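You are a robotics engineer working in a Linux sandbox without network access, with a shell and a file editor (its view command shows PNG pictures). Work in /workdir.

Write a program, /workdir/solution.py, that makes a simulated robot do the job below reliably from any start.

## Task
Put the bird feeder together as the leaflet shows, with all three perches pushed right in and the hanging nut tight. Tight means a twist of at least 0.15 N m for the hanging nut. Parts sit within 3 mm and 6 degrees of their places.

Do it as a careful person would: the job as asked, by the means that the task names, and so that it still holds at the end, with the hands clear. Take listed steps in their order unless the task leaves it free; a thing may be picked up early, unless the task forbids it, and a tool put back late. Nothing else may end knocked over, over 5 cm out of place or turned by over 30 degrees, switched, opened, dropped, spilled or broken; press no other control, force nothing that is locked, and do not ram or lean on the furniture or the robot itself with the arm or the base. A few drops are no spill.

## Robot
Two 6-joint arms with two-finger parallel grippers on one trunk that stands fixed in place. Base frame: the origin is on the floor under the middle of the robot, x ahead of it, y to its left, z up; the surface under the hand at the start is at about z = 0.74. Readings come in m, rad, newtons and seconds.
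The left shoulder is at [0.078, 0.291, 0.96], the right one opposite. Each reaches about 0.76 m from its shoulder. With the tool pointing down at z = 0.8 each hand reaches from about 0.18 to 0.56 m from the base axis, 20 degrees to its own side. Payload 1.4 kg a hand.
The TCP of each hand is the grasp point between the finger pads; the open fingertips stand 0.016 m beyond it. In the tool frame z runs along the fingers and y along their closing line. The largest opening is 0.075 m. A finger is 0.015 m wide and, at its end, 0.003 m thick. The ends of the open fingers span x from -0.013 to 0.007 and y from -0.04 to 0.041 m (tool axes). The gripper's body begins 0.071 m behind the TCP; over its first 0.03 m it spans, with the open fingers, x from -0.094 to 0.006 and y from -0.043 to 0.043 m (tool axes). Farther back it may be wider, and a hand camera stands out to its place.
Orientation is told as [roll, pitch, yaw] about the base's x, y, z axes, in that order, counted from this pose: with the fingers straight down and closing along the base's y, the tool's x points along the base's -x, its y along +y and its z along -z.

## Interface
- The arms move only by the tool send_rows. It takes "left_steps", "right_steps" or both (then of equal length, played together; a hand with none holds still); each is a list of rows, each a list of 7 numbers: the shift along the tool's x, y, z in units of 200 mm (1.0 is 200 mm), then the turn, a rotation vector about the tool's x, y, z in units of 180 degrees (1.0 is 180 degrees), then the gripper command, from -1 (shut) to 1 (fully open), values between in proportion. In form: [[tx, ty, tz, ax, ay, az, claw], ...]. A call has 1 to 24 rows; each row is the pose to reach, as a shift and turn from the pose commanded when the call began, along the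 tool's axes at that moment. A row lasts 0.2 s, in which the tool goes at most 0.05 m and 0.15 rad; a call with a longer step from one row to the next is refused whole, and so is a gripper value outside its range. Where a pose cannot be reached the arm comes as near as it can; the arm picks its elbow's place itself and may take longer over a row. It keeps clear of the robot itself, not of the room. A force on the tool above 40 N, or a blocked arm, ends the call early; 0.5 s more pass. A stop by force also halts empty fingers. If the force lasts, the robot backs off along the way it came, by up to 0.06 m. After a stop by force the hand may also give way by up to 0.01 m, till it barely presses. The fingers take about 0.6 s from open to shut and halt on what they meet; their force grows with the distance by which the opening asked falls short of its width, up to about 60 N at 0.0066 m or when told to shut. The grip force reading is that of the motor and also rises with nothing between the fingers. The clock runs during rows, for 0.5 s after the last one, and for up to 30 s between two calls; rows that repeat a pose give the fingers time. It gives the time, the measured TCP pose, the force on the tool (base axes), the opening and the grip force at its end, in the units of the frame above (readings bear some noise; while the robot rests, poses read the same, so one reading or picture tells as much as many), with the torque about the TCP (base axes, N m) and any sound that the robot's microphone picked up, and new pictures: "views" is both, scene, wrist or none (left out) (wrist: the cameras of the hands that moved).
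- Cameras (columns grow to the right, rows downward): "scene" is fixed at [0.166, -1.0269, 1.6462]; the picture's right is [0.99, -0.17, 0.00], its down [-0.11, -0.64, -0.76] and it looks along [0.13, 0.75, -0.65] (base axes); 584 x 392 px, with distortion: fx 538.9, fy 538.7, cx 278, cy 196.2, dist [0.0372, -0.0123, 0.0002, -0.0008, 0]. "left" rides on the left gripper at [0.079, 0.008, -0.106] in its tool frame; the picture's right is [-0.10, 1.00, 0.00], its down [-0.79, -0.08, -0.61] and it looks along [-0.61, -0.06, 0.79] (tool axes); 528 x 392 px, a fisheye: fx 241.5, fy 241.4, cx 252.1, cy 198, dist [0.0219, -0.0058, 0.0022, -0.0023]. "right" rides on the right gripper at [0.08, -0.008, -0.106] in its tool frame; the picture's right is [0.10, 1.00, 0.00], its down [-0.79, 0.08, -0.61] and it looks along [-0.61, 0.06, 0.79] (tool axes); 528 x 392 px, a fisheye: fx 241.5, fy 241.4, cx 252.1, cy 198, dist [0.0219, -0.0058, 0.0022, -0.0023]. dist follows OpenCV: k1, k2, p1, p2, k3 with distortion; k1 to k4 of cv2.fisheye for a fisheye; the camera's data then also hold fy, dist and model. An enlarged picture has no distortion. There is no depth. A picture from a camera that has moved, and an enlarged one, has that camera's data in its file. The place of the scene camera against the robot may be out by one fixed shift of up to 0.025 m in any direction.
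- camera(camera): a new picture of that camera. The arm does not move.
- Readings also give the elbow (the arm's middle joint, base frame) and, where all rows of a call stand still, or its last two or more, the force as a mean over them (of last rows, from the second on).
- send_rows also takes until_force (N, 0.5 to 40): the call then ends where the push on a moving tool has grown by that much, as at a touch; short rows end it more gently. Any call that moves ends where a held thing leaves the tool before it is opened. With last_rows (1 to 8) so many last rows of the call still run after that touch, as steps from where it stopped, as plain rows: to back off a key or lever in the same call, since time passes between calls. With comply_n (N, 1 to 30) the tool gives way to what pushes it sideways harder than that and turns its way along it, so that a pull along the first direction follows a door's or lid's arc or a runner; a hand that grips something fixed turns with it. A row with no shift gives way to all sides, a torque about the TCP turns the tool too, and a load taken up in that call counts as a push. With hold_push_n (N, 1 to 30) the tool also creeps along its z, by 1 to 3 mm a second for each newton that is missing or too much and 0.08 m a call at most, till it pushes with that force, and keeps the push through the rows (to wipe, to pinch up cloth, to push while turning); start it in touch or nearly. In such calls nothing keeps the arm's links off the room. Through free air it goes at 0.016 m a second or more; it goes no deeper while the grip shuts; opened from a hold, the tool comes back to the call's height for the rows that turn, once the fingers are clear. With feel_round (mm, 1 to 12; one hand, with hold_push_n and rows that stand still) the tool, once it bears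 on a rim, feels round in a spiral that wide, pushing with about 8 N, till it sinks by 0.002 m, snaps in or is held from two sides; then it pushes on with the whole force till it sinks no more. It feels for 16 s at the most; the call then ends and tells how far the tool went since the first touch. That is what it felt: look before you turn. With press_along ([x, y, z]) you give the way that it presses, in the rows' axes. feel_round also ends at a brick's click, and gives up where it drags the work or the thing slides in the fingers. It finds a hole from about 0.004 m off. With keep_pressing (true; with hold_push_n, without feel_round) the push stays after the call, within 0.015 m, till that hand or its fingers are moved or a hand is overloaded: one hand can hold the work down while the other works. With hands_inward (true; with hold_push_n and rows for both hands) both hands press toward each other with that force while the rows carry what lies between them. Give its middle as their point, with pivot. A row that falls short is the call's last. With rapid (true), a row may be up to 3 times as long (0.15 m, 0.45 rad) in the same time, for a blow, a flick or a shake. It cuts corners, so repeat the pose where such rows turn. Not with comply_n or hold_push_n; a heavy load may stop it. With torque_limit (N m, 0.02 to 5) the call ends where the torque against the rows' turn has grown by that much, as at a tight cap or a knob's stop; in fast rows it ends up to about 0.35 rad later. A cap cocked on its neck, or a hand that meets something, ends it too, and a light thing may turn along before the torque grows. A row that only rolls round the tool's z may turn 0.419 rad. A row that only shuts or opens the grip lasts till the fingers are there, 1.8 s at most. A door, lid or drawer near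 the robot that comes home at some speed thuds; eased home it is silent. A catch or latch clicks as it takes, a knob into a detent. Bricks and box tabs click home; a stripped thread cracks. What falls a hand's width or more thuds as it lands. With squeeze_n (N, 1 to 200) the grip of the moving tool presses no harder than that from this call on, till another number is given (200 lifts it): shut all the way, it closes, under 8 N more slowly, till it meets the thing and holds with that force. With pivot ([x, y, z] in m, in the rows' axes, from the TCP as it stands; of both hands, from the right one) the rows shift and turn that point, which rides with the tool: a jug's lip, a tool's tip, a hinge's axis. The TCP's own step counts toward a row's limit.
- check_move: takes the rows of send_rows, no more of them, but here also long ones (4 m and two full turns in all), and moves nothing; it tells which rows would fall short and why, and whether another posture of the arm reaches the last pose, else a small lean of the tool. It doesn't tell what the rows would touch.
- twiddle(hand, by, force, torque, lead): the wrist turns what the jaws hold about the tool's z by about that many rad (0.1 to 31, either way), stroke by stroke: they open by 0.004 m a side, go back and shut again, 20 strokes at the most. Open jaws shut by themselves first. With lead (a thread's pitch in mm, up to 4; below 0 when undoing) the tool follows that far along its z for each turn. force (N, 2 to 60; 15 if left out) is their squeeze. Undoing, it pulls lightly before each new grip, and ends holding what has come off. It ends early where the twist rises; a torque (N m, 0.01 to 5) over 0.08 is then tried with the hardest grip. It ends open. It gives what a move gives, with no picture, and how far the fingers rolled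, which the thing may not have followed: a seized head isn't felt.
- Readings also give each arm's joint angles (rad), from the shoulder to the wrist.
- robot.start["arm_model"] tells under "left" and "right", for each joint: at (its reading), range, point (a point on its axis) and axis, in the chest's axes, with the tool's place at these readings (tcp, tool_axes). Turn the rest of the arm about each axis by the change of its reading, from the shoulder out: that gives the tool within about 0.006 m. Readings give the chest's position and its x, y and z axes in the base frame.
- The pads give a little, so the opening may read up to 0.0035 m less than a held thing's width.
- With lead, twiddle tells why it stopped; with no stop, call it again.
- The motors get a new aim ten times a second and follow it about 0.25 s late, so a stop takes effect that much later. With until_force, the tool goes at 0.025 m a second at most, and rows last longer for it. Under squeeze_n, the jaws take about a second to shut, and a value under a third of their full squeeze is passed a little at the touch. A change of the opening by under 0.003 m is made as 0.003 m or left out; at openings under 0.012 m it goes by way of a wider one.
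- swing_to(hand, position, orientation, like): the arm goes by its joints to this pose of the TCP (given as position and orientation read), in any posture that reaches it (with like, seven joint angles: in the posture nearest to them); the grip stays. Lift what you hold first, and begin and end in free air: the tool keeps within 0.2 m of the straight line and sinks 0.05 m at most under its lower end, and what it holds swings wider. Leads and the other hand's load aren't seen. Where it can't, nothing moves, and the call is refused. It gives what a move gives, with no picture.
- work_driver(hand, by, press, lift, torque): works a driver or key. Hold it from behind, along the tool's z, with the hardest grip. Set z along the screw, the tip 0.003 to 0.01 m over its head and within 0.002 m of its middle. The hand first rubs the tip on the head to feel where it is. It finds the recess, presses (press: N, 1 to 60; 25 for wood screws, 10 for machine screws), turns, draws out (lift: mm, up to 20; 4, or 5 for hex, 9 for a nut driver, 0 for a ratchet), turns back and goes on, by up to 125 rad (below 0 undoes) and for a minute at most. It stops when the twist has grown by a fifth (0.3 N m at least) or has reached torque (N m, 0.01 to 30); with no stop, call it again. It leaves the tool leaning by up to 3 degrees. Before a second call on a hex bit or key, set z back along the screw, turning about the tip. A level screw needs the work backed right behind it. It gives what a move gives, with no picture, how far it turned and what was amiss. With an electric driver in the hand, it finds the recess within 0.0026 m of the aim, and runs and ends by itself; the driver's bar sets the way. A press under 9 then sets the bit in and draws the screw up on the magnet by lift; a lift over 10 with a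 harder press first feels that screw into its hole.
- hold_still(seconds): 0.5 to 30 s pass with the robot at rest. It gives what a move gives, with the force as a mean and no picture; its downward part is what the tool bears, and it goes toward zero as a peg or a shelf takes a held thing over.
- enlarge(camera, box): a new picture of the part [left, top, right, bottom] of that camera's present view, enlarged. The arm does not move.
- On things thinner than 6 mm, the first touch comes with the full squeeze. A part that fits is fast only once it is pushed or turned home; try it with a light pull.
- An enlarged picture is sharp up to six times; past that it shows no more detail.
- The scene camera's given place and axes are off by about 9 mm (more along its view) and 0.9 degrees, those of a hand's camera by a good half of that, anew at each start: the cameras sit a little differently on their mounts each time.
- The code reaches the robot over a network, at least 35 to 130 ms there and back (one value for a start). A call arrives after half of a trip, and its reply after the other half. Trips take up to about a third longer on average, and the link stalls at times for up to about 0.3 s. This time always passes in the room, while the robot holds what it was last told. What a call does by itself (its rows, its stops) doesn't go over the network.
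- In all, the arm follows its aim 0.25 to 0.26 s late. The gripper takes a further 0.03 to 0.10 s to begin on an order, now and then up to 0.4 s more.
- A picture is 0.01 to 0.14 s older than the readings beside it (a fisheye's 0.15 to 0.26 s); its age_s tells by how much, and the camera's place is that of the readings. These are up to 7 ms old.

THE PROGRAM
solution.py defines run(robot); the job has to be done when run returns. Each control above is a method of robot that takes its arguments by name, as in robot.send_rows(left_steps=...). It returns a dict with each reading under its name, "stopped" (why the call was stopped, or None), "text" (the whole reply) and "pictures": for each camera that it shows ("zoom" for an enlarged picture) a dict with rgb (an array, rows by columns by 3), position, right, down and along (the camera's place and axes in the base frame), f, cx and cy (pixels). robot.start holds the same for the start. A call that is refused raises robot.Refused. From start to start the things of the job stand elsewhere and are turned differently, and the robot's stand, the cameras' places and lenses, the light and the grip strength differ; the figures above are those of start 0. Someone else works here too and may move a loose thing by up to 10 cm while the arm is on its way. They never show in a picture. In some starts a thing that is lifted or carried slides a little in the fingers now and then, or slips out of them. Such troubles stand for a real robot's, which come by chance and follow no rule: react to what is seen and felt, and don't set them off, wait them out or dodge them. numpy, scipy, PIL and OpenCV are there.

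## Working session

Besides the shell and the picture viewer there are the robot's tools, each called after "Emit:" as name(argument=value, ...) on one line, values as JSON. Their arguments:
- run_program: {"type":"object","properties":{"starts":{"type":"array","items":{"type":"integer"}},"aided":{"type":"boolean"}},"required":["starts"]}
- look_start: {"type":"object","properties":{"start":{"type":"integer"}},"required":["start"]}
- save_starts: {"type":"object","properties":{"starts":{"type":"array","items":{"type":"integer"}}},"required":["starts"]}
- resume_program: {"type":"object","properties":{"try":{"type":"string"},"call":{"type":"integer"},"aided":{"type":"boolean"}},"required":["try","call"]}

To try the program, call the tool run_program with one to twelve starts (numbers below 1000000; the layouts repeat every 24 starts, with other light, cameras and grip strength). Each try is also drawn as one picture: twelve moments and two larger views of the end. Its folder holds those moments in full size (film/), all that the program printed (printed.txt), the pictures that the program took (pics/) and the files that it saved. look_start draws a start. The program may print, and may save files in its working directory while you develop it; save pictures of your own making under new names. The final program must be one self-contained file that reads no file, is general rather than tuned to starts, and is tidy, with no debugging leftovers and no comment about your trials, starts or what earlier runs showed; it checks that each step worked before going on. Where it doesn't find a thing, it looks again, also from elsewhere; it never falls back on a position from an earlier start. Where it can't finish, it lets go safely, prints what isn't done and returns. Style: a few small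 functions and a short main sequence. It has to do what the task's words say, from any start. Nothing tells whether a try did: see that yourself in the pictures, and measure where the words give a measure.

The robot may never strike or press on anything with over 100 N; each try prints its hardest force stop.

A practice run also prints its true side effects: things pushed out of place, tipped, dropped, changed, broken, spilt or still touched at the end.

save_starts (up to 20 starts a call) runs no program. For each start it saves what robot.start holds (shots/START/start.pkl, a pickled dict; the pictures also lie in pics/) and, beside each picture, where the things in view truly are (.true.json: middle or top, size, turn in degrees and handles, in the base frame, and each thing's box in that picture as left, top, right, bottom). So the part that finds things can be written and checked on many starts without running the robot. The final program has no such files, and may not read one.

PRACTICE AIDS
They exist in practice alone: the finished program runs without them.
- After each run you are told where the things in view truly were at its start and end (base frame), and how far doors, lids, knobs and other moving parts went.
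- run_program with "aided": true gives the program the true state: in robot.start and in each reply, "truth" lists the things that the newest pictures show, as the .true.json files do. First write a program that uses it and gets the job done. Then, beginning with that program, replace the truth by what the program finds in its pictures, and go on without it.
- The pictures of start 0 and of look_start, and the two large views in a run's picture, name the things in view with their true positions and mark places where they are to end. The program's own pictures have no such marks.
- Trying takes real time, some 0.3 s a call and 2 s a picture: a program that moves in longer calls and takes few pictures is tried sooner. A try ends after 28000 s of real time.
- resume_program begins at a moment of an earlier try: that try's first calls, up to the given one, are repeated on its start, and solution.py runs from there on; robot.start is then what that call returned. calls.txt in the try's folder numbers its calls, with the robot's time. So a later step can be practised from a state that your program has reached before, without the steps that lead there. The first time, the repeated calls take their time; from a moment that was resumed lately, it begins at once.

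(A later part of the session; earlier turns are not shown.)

View /workdir/pics/m.png

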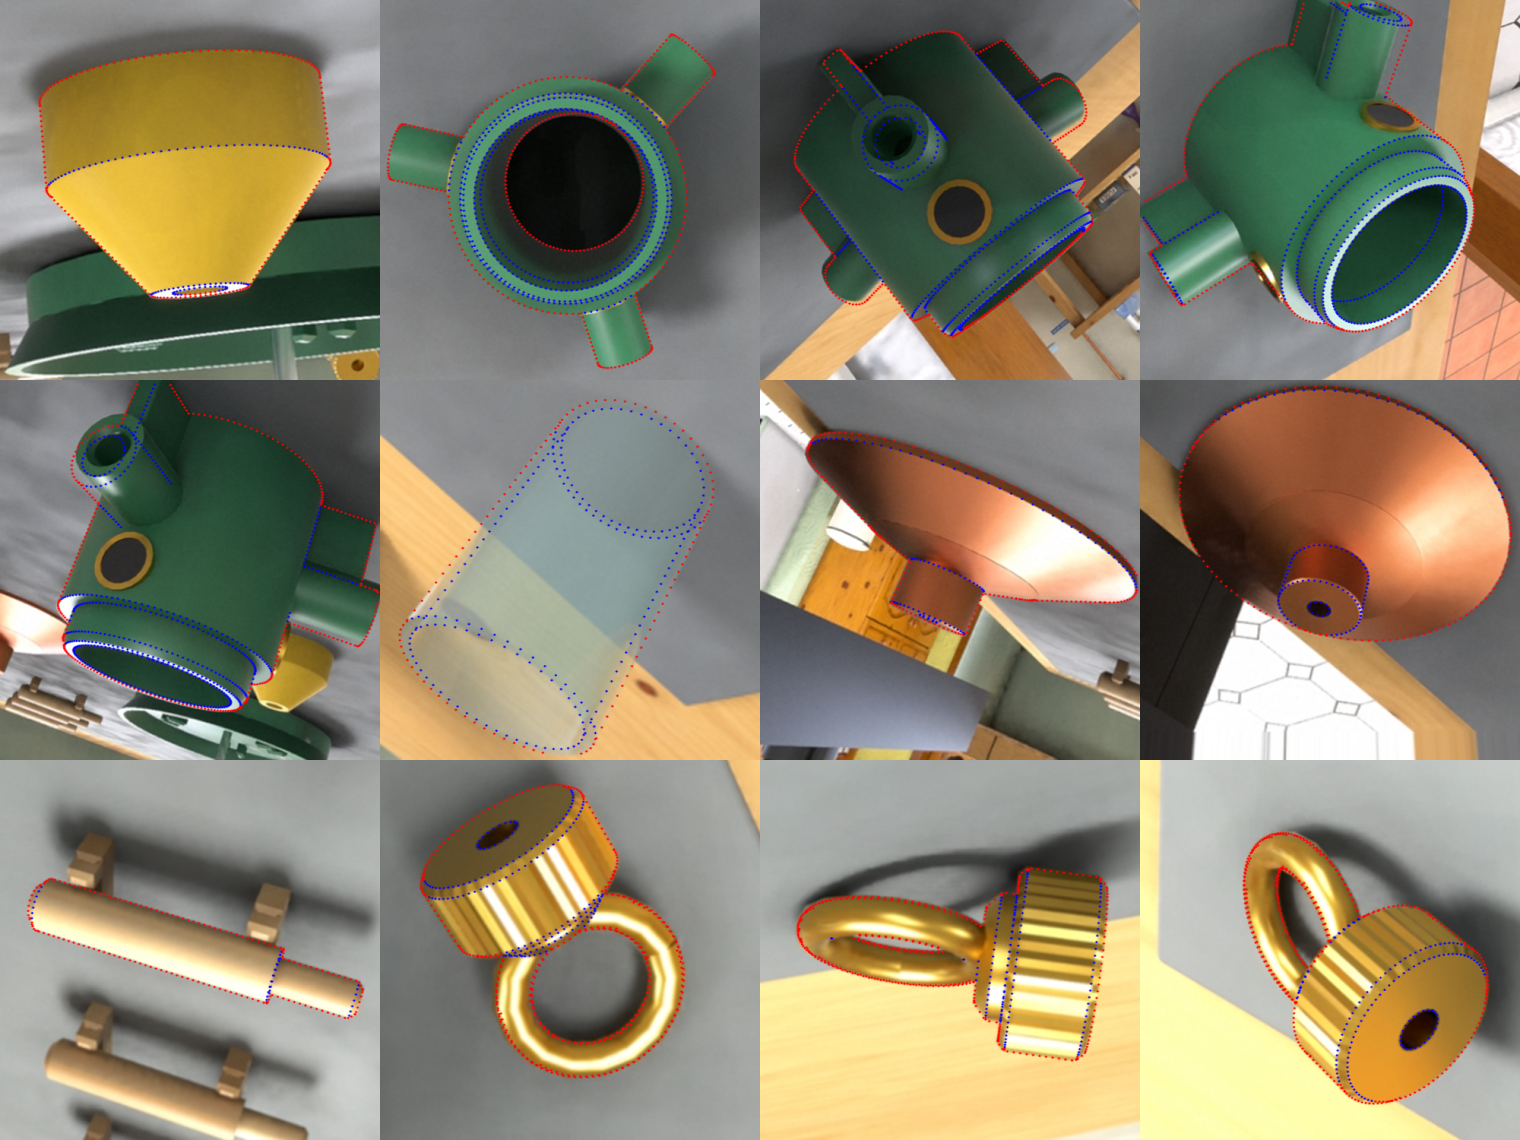

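```bash
cd /workdir; ls; wc -l src/*.py dev/*.py; cat src/a_geometry.py
```

```text
build.py
dev
mont.py
ov.py
pics
runs
shots
solution.py
src
start0
   253 src/a_geometry.py
   223 src/b_belief.py
   206 src/c_vision.py
   196 src/d_arm.py
   197 src/e_look.py
    19 dev/fake.py
  1075 dev/feeder.py
   105 dev/harness.py
    60 dev/kin.py
    58 dev/mot.py
    31 dev/sfit.py
    75 dev/shapes.py
   175 dev/vis.py
  2673 total
"""Puts the bird feeder together with two arms, guided by the cameras on the hands.

One Kalman filter holds the errors of both arms and cameras and the poses of all parts. It is fed by
fitting drawings of the parts to the edges in enlarged pictures. Grips and paths are planned on it.

Lengths are in metres, but in the drawings in millimetres. A pose is a 4x4 matrix, and most helpers
take stacks of poses too. A twist is a shift and a rotation vector, about the pose's own origin.
"""
import cv2
import numpy as np
from numpy import array, pi
from numpy.linalg import inv, solve
from scipy.sparse.csgraph import dijkstra
from scipy.spatial import ConvexHull
from scipy.spatial.distance import cdist
from scipy.spatial.transform import Rotation

MM, DEG = 1e-3, pi / 180
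X, Y, Z = np.eye(3)
SAME = np.eye(4)
BOARD = 0.749                                  # height of the board's top: the table plus its thickness
BOARD_SIZE = array([0.34, 0.84])
FINGERS_DOWN = np.diag([-1.0, 1, -1, 1])
OPEN = 0.075


class Trouble(Exception):
    """A step did not work out."""


# ---------------------------------------------------------------- geometry

def norm(v):
    return np.linalg.norm(v, axis=-1)


def unit(v):
    return v / (norm(v)[..., None] + 1e-12)


def wrap(angle, period=2 * pi):
    return (angle + period / 2) % period - period / 2


def rot(v):
    return Rotation.from_rotvec(np.reshape(v, (-1, 3))).as_matrix().reshape(np.shape(v) + (3,))


def frame(at=(0, 0, 0), turn=(0, 0, 0)):
    at, turn = np.broadcast_arrays(array(at, float), array(turn, float))
    pose = np.tile(SAME, at.shape[:-1] + (1, 1))
    pose[..., :3, :3], pose[..., :3, 3] = rot(np.array(turn)), at
    return pose


def shift(axis, length):
    return frame(at=np.multiply.outer(length, axis))


def spin(axis, angle):
    return frame(turn=np.multiply.outer(angle, axis))


def chain(*stacks):
    """Every product of one pose from each stack."""
    result = SAME[None]
    for stack in stacks:
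        result = (result[:, None] @ np.reshape(stack, (1, -1, 4, 4))).reshape(-1, 4, 4)
    return result


def apply(pose, points):
    return points @ np.swapaxes(pose[..., :3, :3], -1, -2) + (pose[:3, 3] if pose.ndim == 2 else pose[..., None, :3, 3])


def nudge(pose, twist):
    return frame(pose[:3, 3] + twist[..., :3], twist[..., 3:]) @ frame(-pose[:3, 3]) @ pose


def twist_between(start, end):
    turn = Rotation.from_matrix(end[..., :3, :3] @ np.swapaxes(start[..., :3, :3], -1, -2)).as_rotvec()
    return np.concatenate([end[..., :3, 3] - start[..., :3, 3], turn], -1)


def lever(offset):
    """Turns a twist about one point into the same twist about a point at this offset."""
    matrix = np.eye(6)
    matrix[:3, 3:] = np.cross(offset, np.eye(3))
    return matrix


def both(pose):
    """The pose's rotation, for both halves of a twist."""
    return np.kron(np.eye(2), pose[:3, :3])


def spread(*sigmas):
    """Covariance of a twist from six deviations in millimetres and degrees."""
    return np.diag((array(sigmas) * np.repeat([MM, DEG], 3)) ** 2)


def angles(count):
    return np.arange(count) * 2 * pi / count


def along(first, last, count):
    return first + (last - first) * (np.arange(count)[:, None] + 0.5) / max(count, 1)


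# ---------------------------------------------------------------- drawings

class Lathe:
    """A solid of revolution from its (radius, height) outline, drawn counter-clockwise."""

    def __init__(self, outline, pose=SAME):
        self.pose, self.back = pose, inv(pose)
        self.a = array(outline, float) * MM
        self.b = np.roll(self.a, -1, 0)
        self.normal = unit(self.b - self.a)[:, ::-1] * [1, -1]
        self.real = self.a[:, 0] + self.b[:, 0] > 0

    def edges(self, eye, step):
        """Points on rims and silhouettes, their tangents and outward directions, and which are sharp."""
        eye = apply(self.back, eye)
        bearing, found = np.arctan2(eye[1], eye[0]), []
        for a, b, n, before, real in zip(self.a, self.b, self.normal, np.roll(self.normal, 1, 0), self.real):
            if a[0] > 0:
                t = bearing + angles(int(np.clip(2 * pi * a[0] / step, 12, 120)))
                out, bisector = np.c_[np.cos(t), np.sin(t), 0 * t], unit(n + before)
                found.append((out * a[0] + Z * a[1], np.cross(Z, out), out * bisector[0] + Z * bisector[1],
                              np.full(len(t), n @ before < 0.9)))
            cosine = (a[0] - n[1] * (eye[2] - a[1]) / n[0]) / (norm(eye[:2]) + 1e-9) if abs(n[0]) > 1e-3 else 2
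            if real and abs(cosine) < 1:
                p = along(a, b, int(norm(b - a) / step + 0.6))
                for t in bearing + np.arccos(cosine) * array([1, -1]):
                    out, one = array([np.cos(t), np.sin(t), 0]), np.ones((len(p), 1))
                    found.append((p[:, :1] * out + p[:, 1:] * Z, one * (Z * n[0] - out * n[1]),
                                  one * (out * n[0] + Z * n[1]), np.ones(len(p), bool)))
        points, tangents, outward, sharp = map(np.concatenate, zip(*found))
        return apply(self.pose, points), tangents @ self.back[:3, :3], outward @ self.back[:3, :3], sharp

    def hit(self, eye, rays):
        """How far along each ray the solid is first met, in ray lengths."""
        p, d = apply(self.back, eye), rays @ self.pose[:3, :3]
        a, b, n = self.a[self.real], self.b[self.real], self.normal[self.real]
        nr, nz = n.T
        k, m = (a * n).sum(1) - nz * p[2], nz * d[:, 2:]
        dd, pd, pp = (d[:, :2] ** 2).sum(1)[:, None], (d[:, :2] @ p[:2])[:, None], p[:2] @ p[:2]
        with np.errstate(all="ignore"):
            root = nr * np.sqrt(k * k * dd + 2 * k * m * pd + m * m * pp - nr * nr * (pp * dd - pd * pd))
            t = (np.stack([root, -root]) - nr * nr * pd - k * m) / (nr * nr * dd - m * m)
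            r, z = np.sqrt(pp + 2 * t * pd + t * t * dd) - a[:, 0], p[2] + t * d[:, 2:] - a[:, 1]
            within = (z * nr >= r * nz) & (z * nr - r * nz <= norm(b - a)) & (abs(r * nr + z * nz) < 1e-6)
            return np.where(within & (t > 0), t, np.inf).min((0, 2))


class Hull:
    """A convex solid from its corners."""

    def __init__(self, corners, pose=SAME):
        corners = apply(pose, array(corners, float) * MM)
        hull = ConvexHull(corners)
        self.planes, normal = hull.equations, hull.equations[:, :3]
        self.lines = [(*corners[np.delete(face, k)], unit(normal[i] + normal[j]), normal[i] @ normal[j] < 0.85)
                      for i, face in enumerate(hull.simplices) for k, j in enumerate(hull.neighbors[i])
                      if j > i and normal[i] @ normal[j] < 0.9999]

    def edges(self, eye, step):
        found = []
        for a, b, outward, sharp in self.lines:
            p = along(a, b, int(norm(b - a) / step + 0.6))
            one = np.ones((len(p), 1))
            found.append((p, one * unit(b - a), one * outward, np.full(len(p), sharp)))
        return tuple(map(np.concatenate, zip(*found)))

    def hit(self, eye, rays):
        slope = rays @ self.planes[:, :3].T
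        with np.errstate(all="ignore"):
            t = -(self.planes[:, :3] @ eye + self.planes[:, 3]) / slope
        near, far = np.where(slope < 0, t, -np.inf).max(1), np.where(slope > 0, t, np.inf).min(1)
        return np.where((near < far) & (near > 0), near, np.inf)


def box(xs, ys, zs):
    return [(x, y, z) for x in xs for y in ys for z in zs]


def first_hit(solids, pose, eye, rays):
    eye, rays = apply(inv(pose), eye), rays @ pose[:3, :3]
    return np.min([solid.hit(eye, rays) for solid in solids], 0)


class Kind:
    """What is known of a part: drawing, cylinders round it, colour, pose at rest, turn after which it repeats."""

    def __init__(self, name, solids, bulk, colour, rest=SAME, period=0.0, clear=False):
        self.name, self.solids, self.colour = name, solids, array(colour)
        self.rest, self.period, self.clear = rest, period, clear
        self.bulk = [(c[3] if len(c) > 3 else SAME, *(array(c[:3]) * MM)) for c in bulk]
        self.skin = np.concatenate([cylinder_points(*cylinder) for cylinder in self.bulk])
        self.middle = (self.skin.min(0) + self.skin.max(0)) / 2 * Z
        self.radius = norm(self.skin - self.middle).max()


def cylinder_points(pose, radius, low, high):
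    t = angles(int(radius / 0.003) + 4)
    heights = np.linspace(low, high, int((high - low) / 0.02) + 2)
    return apply(pose, array([(radius * np.cos(a), radius * np.sin(a), z) for a in t for z in heights]))


THIRDS = spin(Z, angles(3))
LYING = spin(Y, pi / 2)
FLOOR, ROD_TOP = 12 * MM, 181 * MM
SOCKETS = THIRDS @ shift(Z, 27 * MM) @ LYING

DISH = Kind("dish",
            [Lathe([(0, 0), (65.5, 0), (68.4, 22.4), (72.8, 22.4), (72.8, 22.5), (68.4, 22.5), (62.7, 12), (0, 12)]),
             Lathe([(0, 12), (3, 12), (3, 179.8), (1.8, 181), (0, 181)])]
            + [Hull(box((31, 43.7), (s * 3.6, s * 8.5), (12, 17.5)) + box((31, 43.7), (s * 5.5,), (19.1,)), third)
               for third in THIRDS for s in (1, -1)],
            [(73, 0, 22.5), (3, 22, 181)], (1.12, 0.1), period=2 * pi / 3)
CONE = Kind("cone", [Lathe([(3.5, 0), (18, 0), (18, 12), (6, 27), (3.5, 27)])],
            [(18, 0, 14), (11, 14, 27)], (-0.53, 2.27))
COLLAR = Kind("collar",
              [Lathe([(21.5, 0), (26.5, 0), (26.5, 50), (22.5, 50), (22.5, 57.5), (21.3, 59), (18.5, 59), (18.5, 50), (21.5, 48)])]
              + [Lathe([(0, 24), (7, 24), (7, 45), (5, 45), (4.1, 44), (4.1, 26.5), (0, 26.5)], s) for s in SOCKETS]
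              + [Hull(box((25, 41), (-2, 2), (0, 21)), third) for third in THIRDS],
              [(26.5, 0, 59)] + [(7, 26, 45, s) for s in SOCKETS], (1.36, 0.06), period=2 * pi / 3)
PERCH = Kind("perch", [Lathe([(0, 0), (3, 0), (4, 1), (4, 18), (6, 18), (6, 72), (4, 74), (0, 74)])],
             [(6, 0, 74)], (-0.45, 0.69), shift(Z, 14 * MM) @ LYING @ shift(Z, -37 * MM), 2 * pi)
TUBE = Kind("tube", [Lathe([(24.5, 0), (27.5, 0), (27.5, 85), (24.5, 85)])], [(27.5, 0, 85)], (0.19, -0.04),
            clear=True)
ROOF = Kind("roof", [Lathe([(3.5, 0), (55, 0), (55, 1.5), (26, 16), (11.5, 21), (11.5, 33), (3.5, 33)])],
            [(55, 0, 6), (42, 6, 13), (28, 13, 20), (12, 20, 33)], (-1.37, 1.41))
NUT = Kind("nut",
           [Lathe([(3, 0), (10, 0), (11, 1), (11, 10), (10, 11), (7.5, 11), (7.5, 14), (3, 16)]),
            Lathe(np.c_[10.5 + 2.5 * np.cos(angles(16)), 2.5 * np.sin(angles(16))], shift(Z, 29 * MM) @ LYING)],
           [(11, 0, 14), (13, -2.5, 2.5, shift(Z, 29 * MM) @ LYING)], (-0.55, 1.34),
           shift(Z, 9 * MM) @ spin(Y, 110 * DEG) @ shift(Z, -21 * MM), 2 * pi)

# The hand, drawn a little too large for what it hides, and as spheres (x, y, z, radius) for what it may touch.
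FINGER = [Hull(box((-10, 9), (-1, 4), (18,)) + box((-44, 9), (-1, 17), (-32,))),
          Hull(box((-44, 9), (0, 17), (-32,)) + box((-96, 9), (0, 31), (-58, -72)))]
FINGERS = {1: FINGER, -1: [Hull(box((-10, 9), (1, -4), (18,)) + box((-44, 9), (1, -17), (-32,))),
                           Hull(box((-44, 9), (0, -17), (-32,)) + box((-96, 9), (0, -31), (-58, -72)))]}
PALM = [Hull(box((-96, 9), (-46, 46), (-68, -100))), Hull(box((-78, -10), (-34, 34), (-100, -210))),
        Hull(box((62, 106), (-24, 24), (-112, -134)))]
FINGER_BALLS = array([(-4, 2, 13, 3), (4, 2, 13, 3), (-7, 2, 3, 4), (3, 2, 3, 4), (-14, 4, -9, 6), (1, 4, -9, 6),
                      (-23, 6, -22, 9), (-2, 6, -22, 9), (-37, 10, -38, 12), (-5, 10, -38, 12), (-82, 14, -62, 13),
                      (-57, 14, -56, 15), (-32, 14, -56, 15), (-8, 14, -58, 15)]) * MM
PALM_BALLS = array([(x, y, -87, 18) for x in (-77, -44, -11) for y in (-27, 0, 27)]
                   + [(-44, 0, -125, 33), (-44, 0, -166, 42), (0, 0, -128, 8), (20, 0, -125, 8), (40, 0, -122, 8),
                      (58, 0, -119, 8), (85, 0, -114, 25)]) * MM
```

```bash
cd /workdir; cat src/b_belief.py src/c_vision.py
```

```text
# ---------------------------------------------------------------- what is believed

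class Body:
    """Something with a pose, kept in its parent's frame, and with six errors in the filter."""
    size = 6

    def __init__(self, belief, parent=None, local=SAME):
        self.belief, self.parent, self.local = belief, parent, local
        self.errors = belief.add(self)

    @property
    def pose(self):
        return self.local if self.parent is None else self.parent.pose @ self.local

    def jacobian(self):
        """The twist of this body for each error in the filter."""
        result = np.zeros((6, len(self.belief.cov)))
        result[:, self.errors] = np.eye(6)
        if self.parent is None:
            return result
        offset = self.pose[:3, 3] - self.parent.pose[:3, 3]
        return both(self.parent.pose) @ result + lever(offset) @ self.parent.jacobian()

    def seen_from(self, other):
        return self.jacobian() - lever(self.pose[:3, 3] - other.pose[:3, 3]) @ other.jacobian()

    def correct(self, change):
        self.local = nudge(self.local, change)

    def place(self, parent, local, doubt):
        """Forgets what was known, and takes this pose with this covariance."""
        self.parent, self.local = parent, local
        self.belief.cov[self.errors] = self.belief.cov[:, self.errors] = 0
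        self.loosen(doubt)

    def loosen(self, doubt):
        self.belief.cov[self.errors, self.errors] += doubt

    def attach(self, parent):
        """Lets the body ride on another from now on, from where it is."""
        change = np.eye(len(self.belief.cov))
        change[self.errors] = both(parent.pose).T @ self.seen_from(parent)
        self.belief.cov = change @ self.belief.cov @ change.T
        self.parent, self.local = parent, inv(parent.pose) @ self.pose


class Belief:
    """An extended Kalman filter over the errors of all bodies."""

    def __init__(self):
        self.bodies, self.cov = [], np.zeros((0, 0))

    def add(self, body):
        self.bodies.append(body)
        self.cov = np.pad(self.cov, (0, body.size))
        return slice(len(self.cov) - body.size, len(self.cov))

    def update(self, jacobian, doubt, twist, information):
        """Takes in a twist that was fitted under the prior `doubt`, with the information that the fit added."""
        cross = self.cov @ jacobian.T
        change = cross @ solve(doubt, twist)
        self.cov = self.cov - cross @ solve(np.eye(6) + information @ doubt, information) @ cross.T
        self.cov = (self.cov + self.cov.T) / 2 + np.diag((0.05 * change) ** 2)
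        for body in self.bodies:
            body.correct(change[body.errors])


class Part(Body):
    def __init__(self, belief, kind):
        super().__init__(belief)
        self.kind, self.known = kind, False

    @property
    def middle(self):
        return apply(self.pose, self.kind.middle)

    def rest(self, x, y, yaw, off):
        """Takes the part to rest on the board about here."""
        lean = 0.05 if self.kind.rest is SAME else 3
        height = {PERCH: 4, NUT: 1}.get(self.kind, 0.1)
        self.place(None, frame((x, y, BOARD), Z * yaw) @ self.kind.rest,
                   spread(off, off, height, lean, lean, 10 if self.kind.period else 0.1))
        self.known = True

    def rest_again(self, off):
        """Takes the part to rest on the board below where it was last believed."""
        upright = self.pose @ inv(self.kind.rest)
        self.rest(*upright[:2, 3], np.arctan2(upright[1, 0], upright[0, 0]), off)

    def rides_on(self, body):
        return self is body or self.parent is body or isinstance(self.parent, Part) and self.parent.rides_on(body)


def turned(axis, start, end):
    return np.arctan2(np.cross(start, end) @ axis, (start * end).sum(-1) - (start @ axis) * (end @ axis))


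class Linkage:
    """The six joints of an arm as the robot itself reckons them."""

    def __init__(self, start, side):
        model, real = start["arm_model"][side], [0, 1, 3, 4, 5, 6]
        chest, origin = array(start["chest axes"]), array(start["chest position"])
        self.zero, self.limits = array(model["at"])[real], array(model["range"])[real]
        self.points, self.axes = array(model["point"])[real] @ chest + origin, unit(array(model["axis"])[real] @ chest)
        self.tool = frame(array(model["tcp"]) @ chest + origin,
                          Rotation.from_matrix((array(model["tool_axes"]) @ chest).T).as_rotvec())
        to_wrist = np.linalg.lstsq(np.c_[self.axes[4], -self.axes[5]], self.points[5] - self.points[4], rcond=None)[0]
        self.wrist = self.points[4] + to_wrist[0] * self.axes[4]
        self.ahead = np.cross(self.axes[1], Z)

    def links(self, joints):
        """How far each link has moved from where it was at the zero readings."""
        moves = frame(self.points, self.axes * (joints - self.zero)[..., None]) @ frame(-self.points)
        for k in range(1, 6):
            moves[..., k, :, :] = moves[..., k - 1, :, :] @ moves[..., k, :, :]
        return moves

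    def forward(self, joints):
        return self.links(joints)[..., 5, :, :] @ self.tool

    def inverse(self, pose):
        """The joint angles, elbow up, for a pose of the tool; not a number where it is too far."""
        move, across = pose @ inv(self.tool), self.axes[1]
        wrist = move[..., :3, :3] @ self.wrist + move[..., :3, 3]
        swing = turned(Z, self.ahead, wrist - self.points[0])
        rest = rot(np.multiply.outer(-swing, Z)) @ move[..., :3, :3]
        pointing = rest @ self.axes[5]
        pitch = turned(across, np.cross(across, self.axes[5]), np.cross(across, pointing))
        rest = rot(np.multiply.outer(-pitch, across)) @ rest
        bend = turned(self.axes[4], self.axes[5], rest @ self.axes[5])
        rest = rot(np.multiply.outer(-bend, self.axes[4])) @ rest
        roll = turned(self.axes[5], across, rest @ across)
        shoulder, elbow, knuckle, hand = (complex((p - self.points[0]) @ self.ahead, p[2])
                                          for p in (*self.points[1:4], self.wrist))
        goal = norm((wrist - self.points[0])[..., :2]) + 1j * wrist[..., 2] - (hand - knuckle) * np.exp(-1j * pitch)
        a, b, c = abs(elbow - shoulder), abs(knuckle - elbow), abs(goal - shoulder)
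        with np.errstate(invalid="ignore"):
            upper = (goal - shoulder) / c * a * np.exp(1j * np.arccos((a * a + c * c - b * b) / (2 * a * c)))
            lift = -np.angle(upper / (elbow - shoulder))
            fold = -np.angle((goal - shoulder - upper) / (knuckle - elbow)) - lift
            joints = self.zero + np.stack([swing * self.axes[0, 2], lift, fold, pitch - lift - fold, bend, roll], -1)
            return self.limits.mean(1) + wrap(joints - self.limits.mean(1))

    def screws(self, joints, point):
        """The twist at this point of the tool for a turn of each joint."""
        moves = self.links(joints)
        axes = (moves[..., :3, :3] @ self.axes[..., None])[..., 0]
        through = (moves[..., :3, :3] @ self.points[..., None])[..., 0] + moves[..., :3, 3]
        point = moves[..., 5, :3, :3] @ apply(self.tool, point) + moves[..., 5, :3, 3]
        return np.concatenate([np.cross(axes, point[..., None, :] - through), axes], -1)


class Hand(Body):
    """Where a hand truly is. Its errors: shift of the base, joint offsets, sag, and play that changes with moves."""
    size = 21
    OFFSETS, SAG, PLAY = slice(3, 9), slice(9, 15), slice(15, 21)
    PLAY_SIZE = array([0.08, 0.08, 0.08, 0.15, 0.15, 0.2]) * DEG
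    WEIGHT_AT = array([-0.044, 0, -0.11])

    def __init__(self, belief, start, side):
        super().__init__(belief)
        self.side, self.linkage = side, Linkage(start, side)
        self.joints, self.gap = self.linkage.zero, OPEN
        self.values = np.zeros(self.size)
        self.values[self.SAG] = array([0, 0, 0, 3.5, 4, 0]) * DEG
        self.loosen(np.diag(np.r_[0.01, 0.008, 0.008, array([0.7, 0.7, 0.7, 3.5, 1.2, 3, 0, 2, 2, 2, 2, 1]) * DEG,
                                  self.PLAY_SIZE] ** 2))
        self.camera = Body(belief)
        self.lens = Picture(start["pictures"][side])
        self.mount = inv(tool_pose(start, side)) @ self.lens.read_pose
        self.camera.place(self, self.mount, spread(3, 3, 3, 0.5, 0.5, 0.5))

    def load(self, joints):
        return -self.linkage.screws(joints, self.WEIGHT_AT)[..., 2]

    def bias(self, joints):
        return self.values[self.OFFSETS] + self.values[self.PLAY] + self.values[self.SAG] * self.load(joints)

    def pose_at(self, joints):
        return frame(self.values[:3]) @ self.linkage.forward(joints + self.bias(joints))

    def joints_for(self, pose):
        """The readings at which the hand truly is at this pose."""
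        true = self.linkage.inverse(frame(-self.values[:3]) @ pose)
        return true - self.bias(np.nan_to_num(true) - self.values[self.OFFSETS])

    @property
    def pose(self):
        return self.local

    def jacobian(self):
        screws = self.linkage.screws(self.joints + self.bias(self.joints), np.zeros(3)).T
        result = np.zeros((6, len(self.belief.cov)))
        result[:, self.errors] = np.c_[np.eye(6)[:, :3], screws, screws * self.load(self.joints), screws]
        return result

    def correct(self, change):
        self.values = self.values + change
        self.local = self.pose_at(self.joints)

    def read(self, pose):
        """Takes a new reading of the tool's pose; the play is forgotten as far as the arm has moved."""
        joints = self.linkage.inverse(pose)
        if np.isfinite(joints).all():
            play = np.arange(len(self.belief.cov))[self.errors][self.PLAY]
            kept = np.exp(-abs(joints - self.joints).max() / 0.3)
            self.belief.cov[play] *= kept
            self.belief.cov[:, play] *= kept
            self.belief.cov[play, play] += (1 - kept ** 2) * self.PLAY_SIZE ** 2
            self.values[self.PLAY] *= kept
            self.joints = joints
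        self.local = self.pose_at(self.joints)

    def solids(self):
        return [(FINGERS[s], self.pose @ shift(Y, s * self.gap / 2)) for s in (1, -1)] + [(PALM, self.pose)]


def tool_pose(readings, side):
    turn = Rotation.from_euler("xyz", readings[side + "_orientation"]).as_rotvec()
    return frame(readings[side + "_position"], turn) @ FINGERS_DOWN


# ---------------------------------------------------------------- seeing

class Picture:
    """A picture with its lens, and the camera's pose as the robot reads it."""

    def __init__(self, data):
        self.rgb, self.bend = data["rgb"], data["dist"] if data.get("model") == "fisheye" else None
        self.focal, self.centre = array([data["f"], data.get("fy", data["f"])]), array([data["cx"], data["cy"]]) - 0.5
        self.size = array(self.rgb.shape[1::-1])
        axes = Rotation.from_matrix(array([data["right"], data["down"], data["along"]]).T)
        self.read_pose = frame(data["position"], axes.as_rotvec())

    def pixels(self, points):
        """Where points in the camera's frame show."""
        if self.bend is None:
            return points[..., :2] / np.maximum(points[..., 2:], 1e-4) * self.focal + self.centre
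        angle = np.arctan2(norm(points[..., :2]), points[..., 2])[..., None]
        return unit(points[..., :2]) * angle * np.polyval([*self.bend[::-1], 1], angle ** 2) * self.focal + self.centre

    def shows(self, points):
        pixels = self.pixels(points)
        return ((pixels > 3) & (pixels < self.size - 4)).all(-1) & (unit(points)[..., 2] > 0.45)


def sample(image, pixels):
    return cv2.remap(image, pixels.astype(np.float32), None, cv2.INTER_LINEAR, borderMode=cv2.BORDER_REPLICATE)


def features(rgb):
    """Log brightness and two log colour ratios."""
    r, g, b = cv2.split(np.log(cv2.GaussianBlur(rgb.astype(np.float32), (0, 0), 0.8) + 12))
    return np.dstack([(r + g + b) / 3, 2.5 * (g - r), r + g - 2 * b])


class Crop:
    """The surroundings of a part in a picture, as a camera turned toward the part would see them."""

    def __init__(self, picture, kind, pose, margin):
        sight = apply(pose, kind.middle)
        self.turn = Rotation.align_vectors(Z, unit(sight))[0].as_matrix()
        reach = min(kind.radius / norm(sight), 0.9)
        native = picture.focal[0] / unit(sight)[2]
        self.focal = min(native, (80 if kind.clear else 200) / reach)
        self.size, self.half = reach * self.focal, int(min((reach + margin / norm(sight)) * self.focal, 320))
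        rows, columns = np.mgrid[-self.half:self.half + 1, -self.half:self.half + 1] / self.focal
        smooth = cv2.GaussianBlur(picture.rgb.astype(np.float32), (0, 0), 0.4 * native / self.focal - 0.2)
        self.rgb = sample(smooth, picture.pixels(np.dstack([columns, rows, 1 + 0 * rows]) @ self.turn))
        self.picture, self.features = picture, features(self.rgb)

    def pixels(self, points):
        points = points @ self.turn.T
        return points[..., :2] / np.maximum(points[..., 2:], 1e-4) * self.focal + self.half

    def shows(self, points):
        return self.picture.shows(points) & (abs(self.pixels(points) - self.half) < self.half - 2).all(-1)

    def rates(self, pose, points):
        """How the pixels of a part's points move with each twist of the part."""
        points = apply(pose, points)
        rates = np.stack([self.pixels(points + axis * 1e-6) - self.pixels(points) for axis in (X, Y, Z)], -1) / 1e-6
        return np.concatenate([rates, np.cross((points - pose[:3, 3])[:, None], rates)], -1)

    def slopes(self, colour, scale):
        """Per pixel of the shrunk crop: the direction of any edge, and the way in which this colour fades."""
        small = cv2.resize(self.features, None, fx=scale, fy=scale, interpolation=cv2.INTER_AREA)
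        gx, gy = (cv2.Sobel(small, -1, *order, scale=1 / 8) for order in ((1, 0), (0, 1)))
        floor = 0.01 + 0.025 * norm(colour)
        power = (gx ** 2 + gy ** 2).sum(-1) + floor ** 2
        cx, cy = gx[..., 1:] @ unit(colour), gy[..., 1:] @ unit(colour)
        fade = np.sqrt(cx ** 2 + cy ** 2 + (2 * floor) ** 2)
        maps = [(gx ** 2 - gy ** 2).sum(-1) / power, 2 * (gx * gy).sum(-1) / power, -cx / fade, -cy / fade]
        return cv2.GaussianBlur(np.dstack(maps).astype(np.float32), (0, 0), 0.8)


class Edges:
    """The edges of a part that a crop should show, in the part's frame. Poses are in the camera's frame."""

    def __init__(self, crop, kind, pose, blockers, spacing):
        eye = inv(pose)[:3, 3]
        step = max(norm(eye - kind.middle) / crop.focal * spacing, 0.6 * MM)
        points, tangents, outward, sharp = map(np.concatenate, zip(*[s.edges(eye, step) for s in kind.solids]))
        open_view = kind.clear | (first_hit(kind.solids, SAME, eye, points + outward * 0.12 * MM - eye) > 0.9995)
        points, tangents, sharp = points[open_view], tangents[open_view], sharp[open_view]
        sideways = unit(np.cross(points - eye, tangents))
        free = [np.isinf(first_hit(kind.solids, SAME, eye, points + s * sideways * 0.35 * MM - eye)) for s in (1, -1)]
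        side = free[0].astype(int) - free[1]
        keep = (sharp | (side != 0)) & (norm(np.cross(unit(points - eye), tangents)) > 0.15)
        rays, whole = apply(pose, points), max(keep.sum(), 1)
        keep &= crop.shows(rays)
        for solids, at in blockers:
            keep &= first_hit(solids, at, np.zeros(3), rays) > 1
        self.crop, self.enough = crop, keep.sum() > max(15, 0.12 * whole)
        self.points, self.outline = points[keep], side[keep] != 0
        self.tangents = tangents[keep] * np.where(side[keep] < 0, -1, 1)[:, None]

    def project(self, pose):
        """The edges' pixels, and their normals in the crop, outward on the outline."""
        pixels = self.crop.pixels(apply(pose, self.points))
        ahead = unit(self.crop.pixels(apply(pose, self.points + self.tangents * 1e-4)) - pixels)
        return pixels, ahead[:, ::-1] * [-1, 1]

    def template(self, pose):
        """The edges' pixels, and the weights with which a crop's slopes there add up to a score."""
        pixels, normals = self.project(pose)
        nx, ny = normals.T
        weights = np.c_[nx * nx - ny * ny, 2 * nx * ny, normals * self.outline[:, None]]
        return pixels, (weights / (len(pixels) + self.outline.sum() + 10)).astype(np.float32)

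    def match(self, pose, reach, colour):
        """The likeliest step in the crop across each edge: its pixel, the normal, and a weight."""
        pixels, normals = self.project(pose)
        offsets = np.arange(-reach - 2, reach + 2.1, 0.5)
        line = pixels[:, None] + normals[:, None] * offsets[:, None]
        profile = sum(sample(self.crop.features, line + normals[:, None, ::-1] * [k, -k]) for k in (-1.5, 0, 1.5)) / 3
        slope, offsets = (profile[:, 4:] - profile[:, :-4]) / 2, offsets[3:-3]
        fading = -slope[..., 1:] @ unit(colour)
        tinted = np.hypot(slope[..., 0] / 2, np.where(fading > 0, fading, fading / 2)) * np.where(fading > 0, 1, 0.6)
        strength = np.where(self.outline[:, None], tinted, norm(slope))
        before, here, after = strength[:, :-2], strength[:, 1:-1], strength[:, 2:]
        score = ((here > before) & (here >= after)) * here / (here + 0.06) * np.exp(-(offsets / reach) ** 2)
        best = np.arange(len(pixels)), score.argmax(1)
        before, here, after = before[best], here[best], after[best]
        found = offsets[best[1]] + np.clip((after - before) / (4 * here - 2 * (before + after) + 1e-9), -1, 1) / 2
        faint = min(0.02, 0.05 * norm(colour))
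        return pixels + normals * found[:, None], normals, (score[best] > 0) * here ** 2 / (here ** 2 + faint ** 2)


def scan(crop, kind, poses, doubt, blockers):
    """Slides the edges of each pose over the crop; gives the index of the best, it shifted, and the doubt left."""
    rates, scale = crop.rates(poses[0], kind.middle[None])[0], min(1, 45 / crop.size)
    scatter = rates @ doubt @ rates.T + np.eye(2) * (2 / scale) ** 2
    gain = doubt @ rates.T @ inv(scatter)
    reach = int(min(3 * np.sqrt(scatter.trace()) * scale, 70))
    maps = np.pad(crop.slopes(kind.colour, scale), ((reach, reach + 1), (reach, reach + 1), (0, 0)))
    moves = np.dstack(np.meshgrid(*[np.arange(-reach, reach + 1) / scale] * 2))
    scores = np.tile(-0.004 * (moves @ inv(scatter) * moves).sum(-1), (len(poses), 1, 1))
    for pose, score in zip(poses, scores):
        for pixel, weights in zip(*Edges(crop, kind, pose, blockers, 3 / scale).template(pose)):
            u, v = ((pixel + 0.5) * scale).astype(int)
            score += maps[v:v + 2 * reach + 1, u:u + 2 * reach + 1] @ weights
    best, v, u = np.unravel_index(scores.argmax(), scores.shape)
    return best, nudge(poses[best], gain @ moves[v, u]), doubt - gain @ rates @ doubt


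def sift(crop, kind, pose, doubt, blockers):
    """Tries many poses round this one, keeps to the best of them, and narrows down."""
    dice = np.random.default_rng(0)
    for size in (40, 70, 120):
        scale = min(1, size / crop.size)
        maps, edges = crop.slopes(kind.colour, scale), Edges(crop, kind, pose, blockers, 3 / scale)
        for _ in range(3 * edges.enough):
            twists = dice.multivariate_normal(np.zeros(6), doubt, 250, check_valid="ignore", method="eigh")
            pixels = crop.pixels(apply(nudge(pose, twists), edges.points))
            scores = (sample(maps, (pixels + 0.5) * scale - 0.5) * edges.template(pose)[1]).sum((1, 2))
            elite = twists[np.argsort(-scores)[:20]]
            pose, doubt = nudge(pose, elite.mean(0)), np.cov(elite.T) + 0.2 * doubt
    return pose


def fit(crop, kind, pose, prior, doubt, blockers):
    """Pulls a pose onto the crop's edges; gives it, the information gained, and the share of edges that agree."""
    trust = inv(doubt)
    for reach in (5, 4, 3, 2):
        edges = Edges(crop, kind, pose, blockers, 5)
        if not edges.enough:
            return pose, 0 * trust, 0.0
        found, normals, weights = edges.match(pose, reach, kind.colour)
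        for width in np.maximum(reach * array([0.4, 0.25, 0.2, 0.2]), 0.5):
            misses = ((crop.pixels(apply(pose, edges.points)) - found) * normals).sum(1)
            rates = (crop.rates(pose, edges.points) * normals[..., None]).sum(1)
            pull = rates.T * 0.1 * weights / (width ** 2 + misses ** 2)
            pose = nudge(pose, -solve(pull @ rates + trust, pull @ misses + trust @ twist_between(prior, pose)))
    return pose, pull @ rates, np.average((abs(misses) < 1.2) * weights, weights=0.3 + edges.outline)


GRID = np.dstack(np.meshgrid(np.arange(0.16, 0.78, 0.0025), np.arange(-0.6, 0.6, 0.0025), indexing="ij"))


def from_above(picture, camera, height, blockers):
    """The colour at each place of the grid at this height, the board's grey taken off; 9 where it doesn't show."""
    points = apply(inv(camera), np.dstack([GRID, np.full(GRID.shape[:2], BOARD + height)]))
    coarse = points[1::3, 1::3]
    hidden = np.any([first_hit(*blocker, np.zeros(3), coarse.reshape(-1, 3)) < 2 for blocker in blockers], 0)
    hidden = cv2.dilate(hidden.reshape(coarse.shape[:2]).astype(np.uint8), np.ones((2, 2)))
    shown = picture.shows(points) & (cv2.resize(hidden, GRID.shape[1::-1]) == 0)
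    colour = sample(features(picture.rgb), picture.pixels(points))[..., 1:]
    greyish = shown & (norm(colour) < 0.35) & (abs(GRID - (0.42, 0)) < (0.16, 0.4)).all(-1)
    return np.where(shown[..., None], colour - (np.median(colour[greyish], 0) if greyish.any() else 0), 9)


def colour_spots(colour, kind):
    """For each place of the grid, how much it looks like this part with grey board round it."""
    strength = norm(kind.colour)
    share = colour @ kind.colour / strength ** 2
    astray = colour @ (kind.colour[::-1] * [1, -1]) / strength / (0.04 + 0.08 * strength)
    alike = np.exp(-(np.log(np.maximum(share, 1e-3)) / 0.5) ** 2 / 2 - astray ** 2 / 2).astype(np.float32)
    grey = ((norm(colour) < min(0.25, 0.6 * strength)) + 0.5 * (colour[..., 0] == 9)).astype(np.float32)
    inner = min(kind.bulk[0][1], 0.045) / 0.0025
    outer = (kind.bulk[0][1] if kind is DISH else kind.radius) / 0.0025 + 3
    distance = np.hypot(*np.mgrid[-40:41, -40:41])
    ring = ((distance > outer) & (distance < outer + 4)).astype(np.float32)
    length = 2.5 if kind is PERCH else 1
    body = cv2.GaussianBlur(alike, (0, 0), 0.6 * inner * length)
    return body * length ** 0.7 * cv2.filter2D(grey, -1, ring / ring.sum()) ** (1 if kind is DISH else 2)
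```

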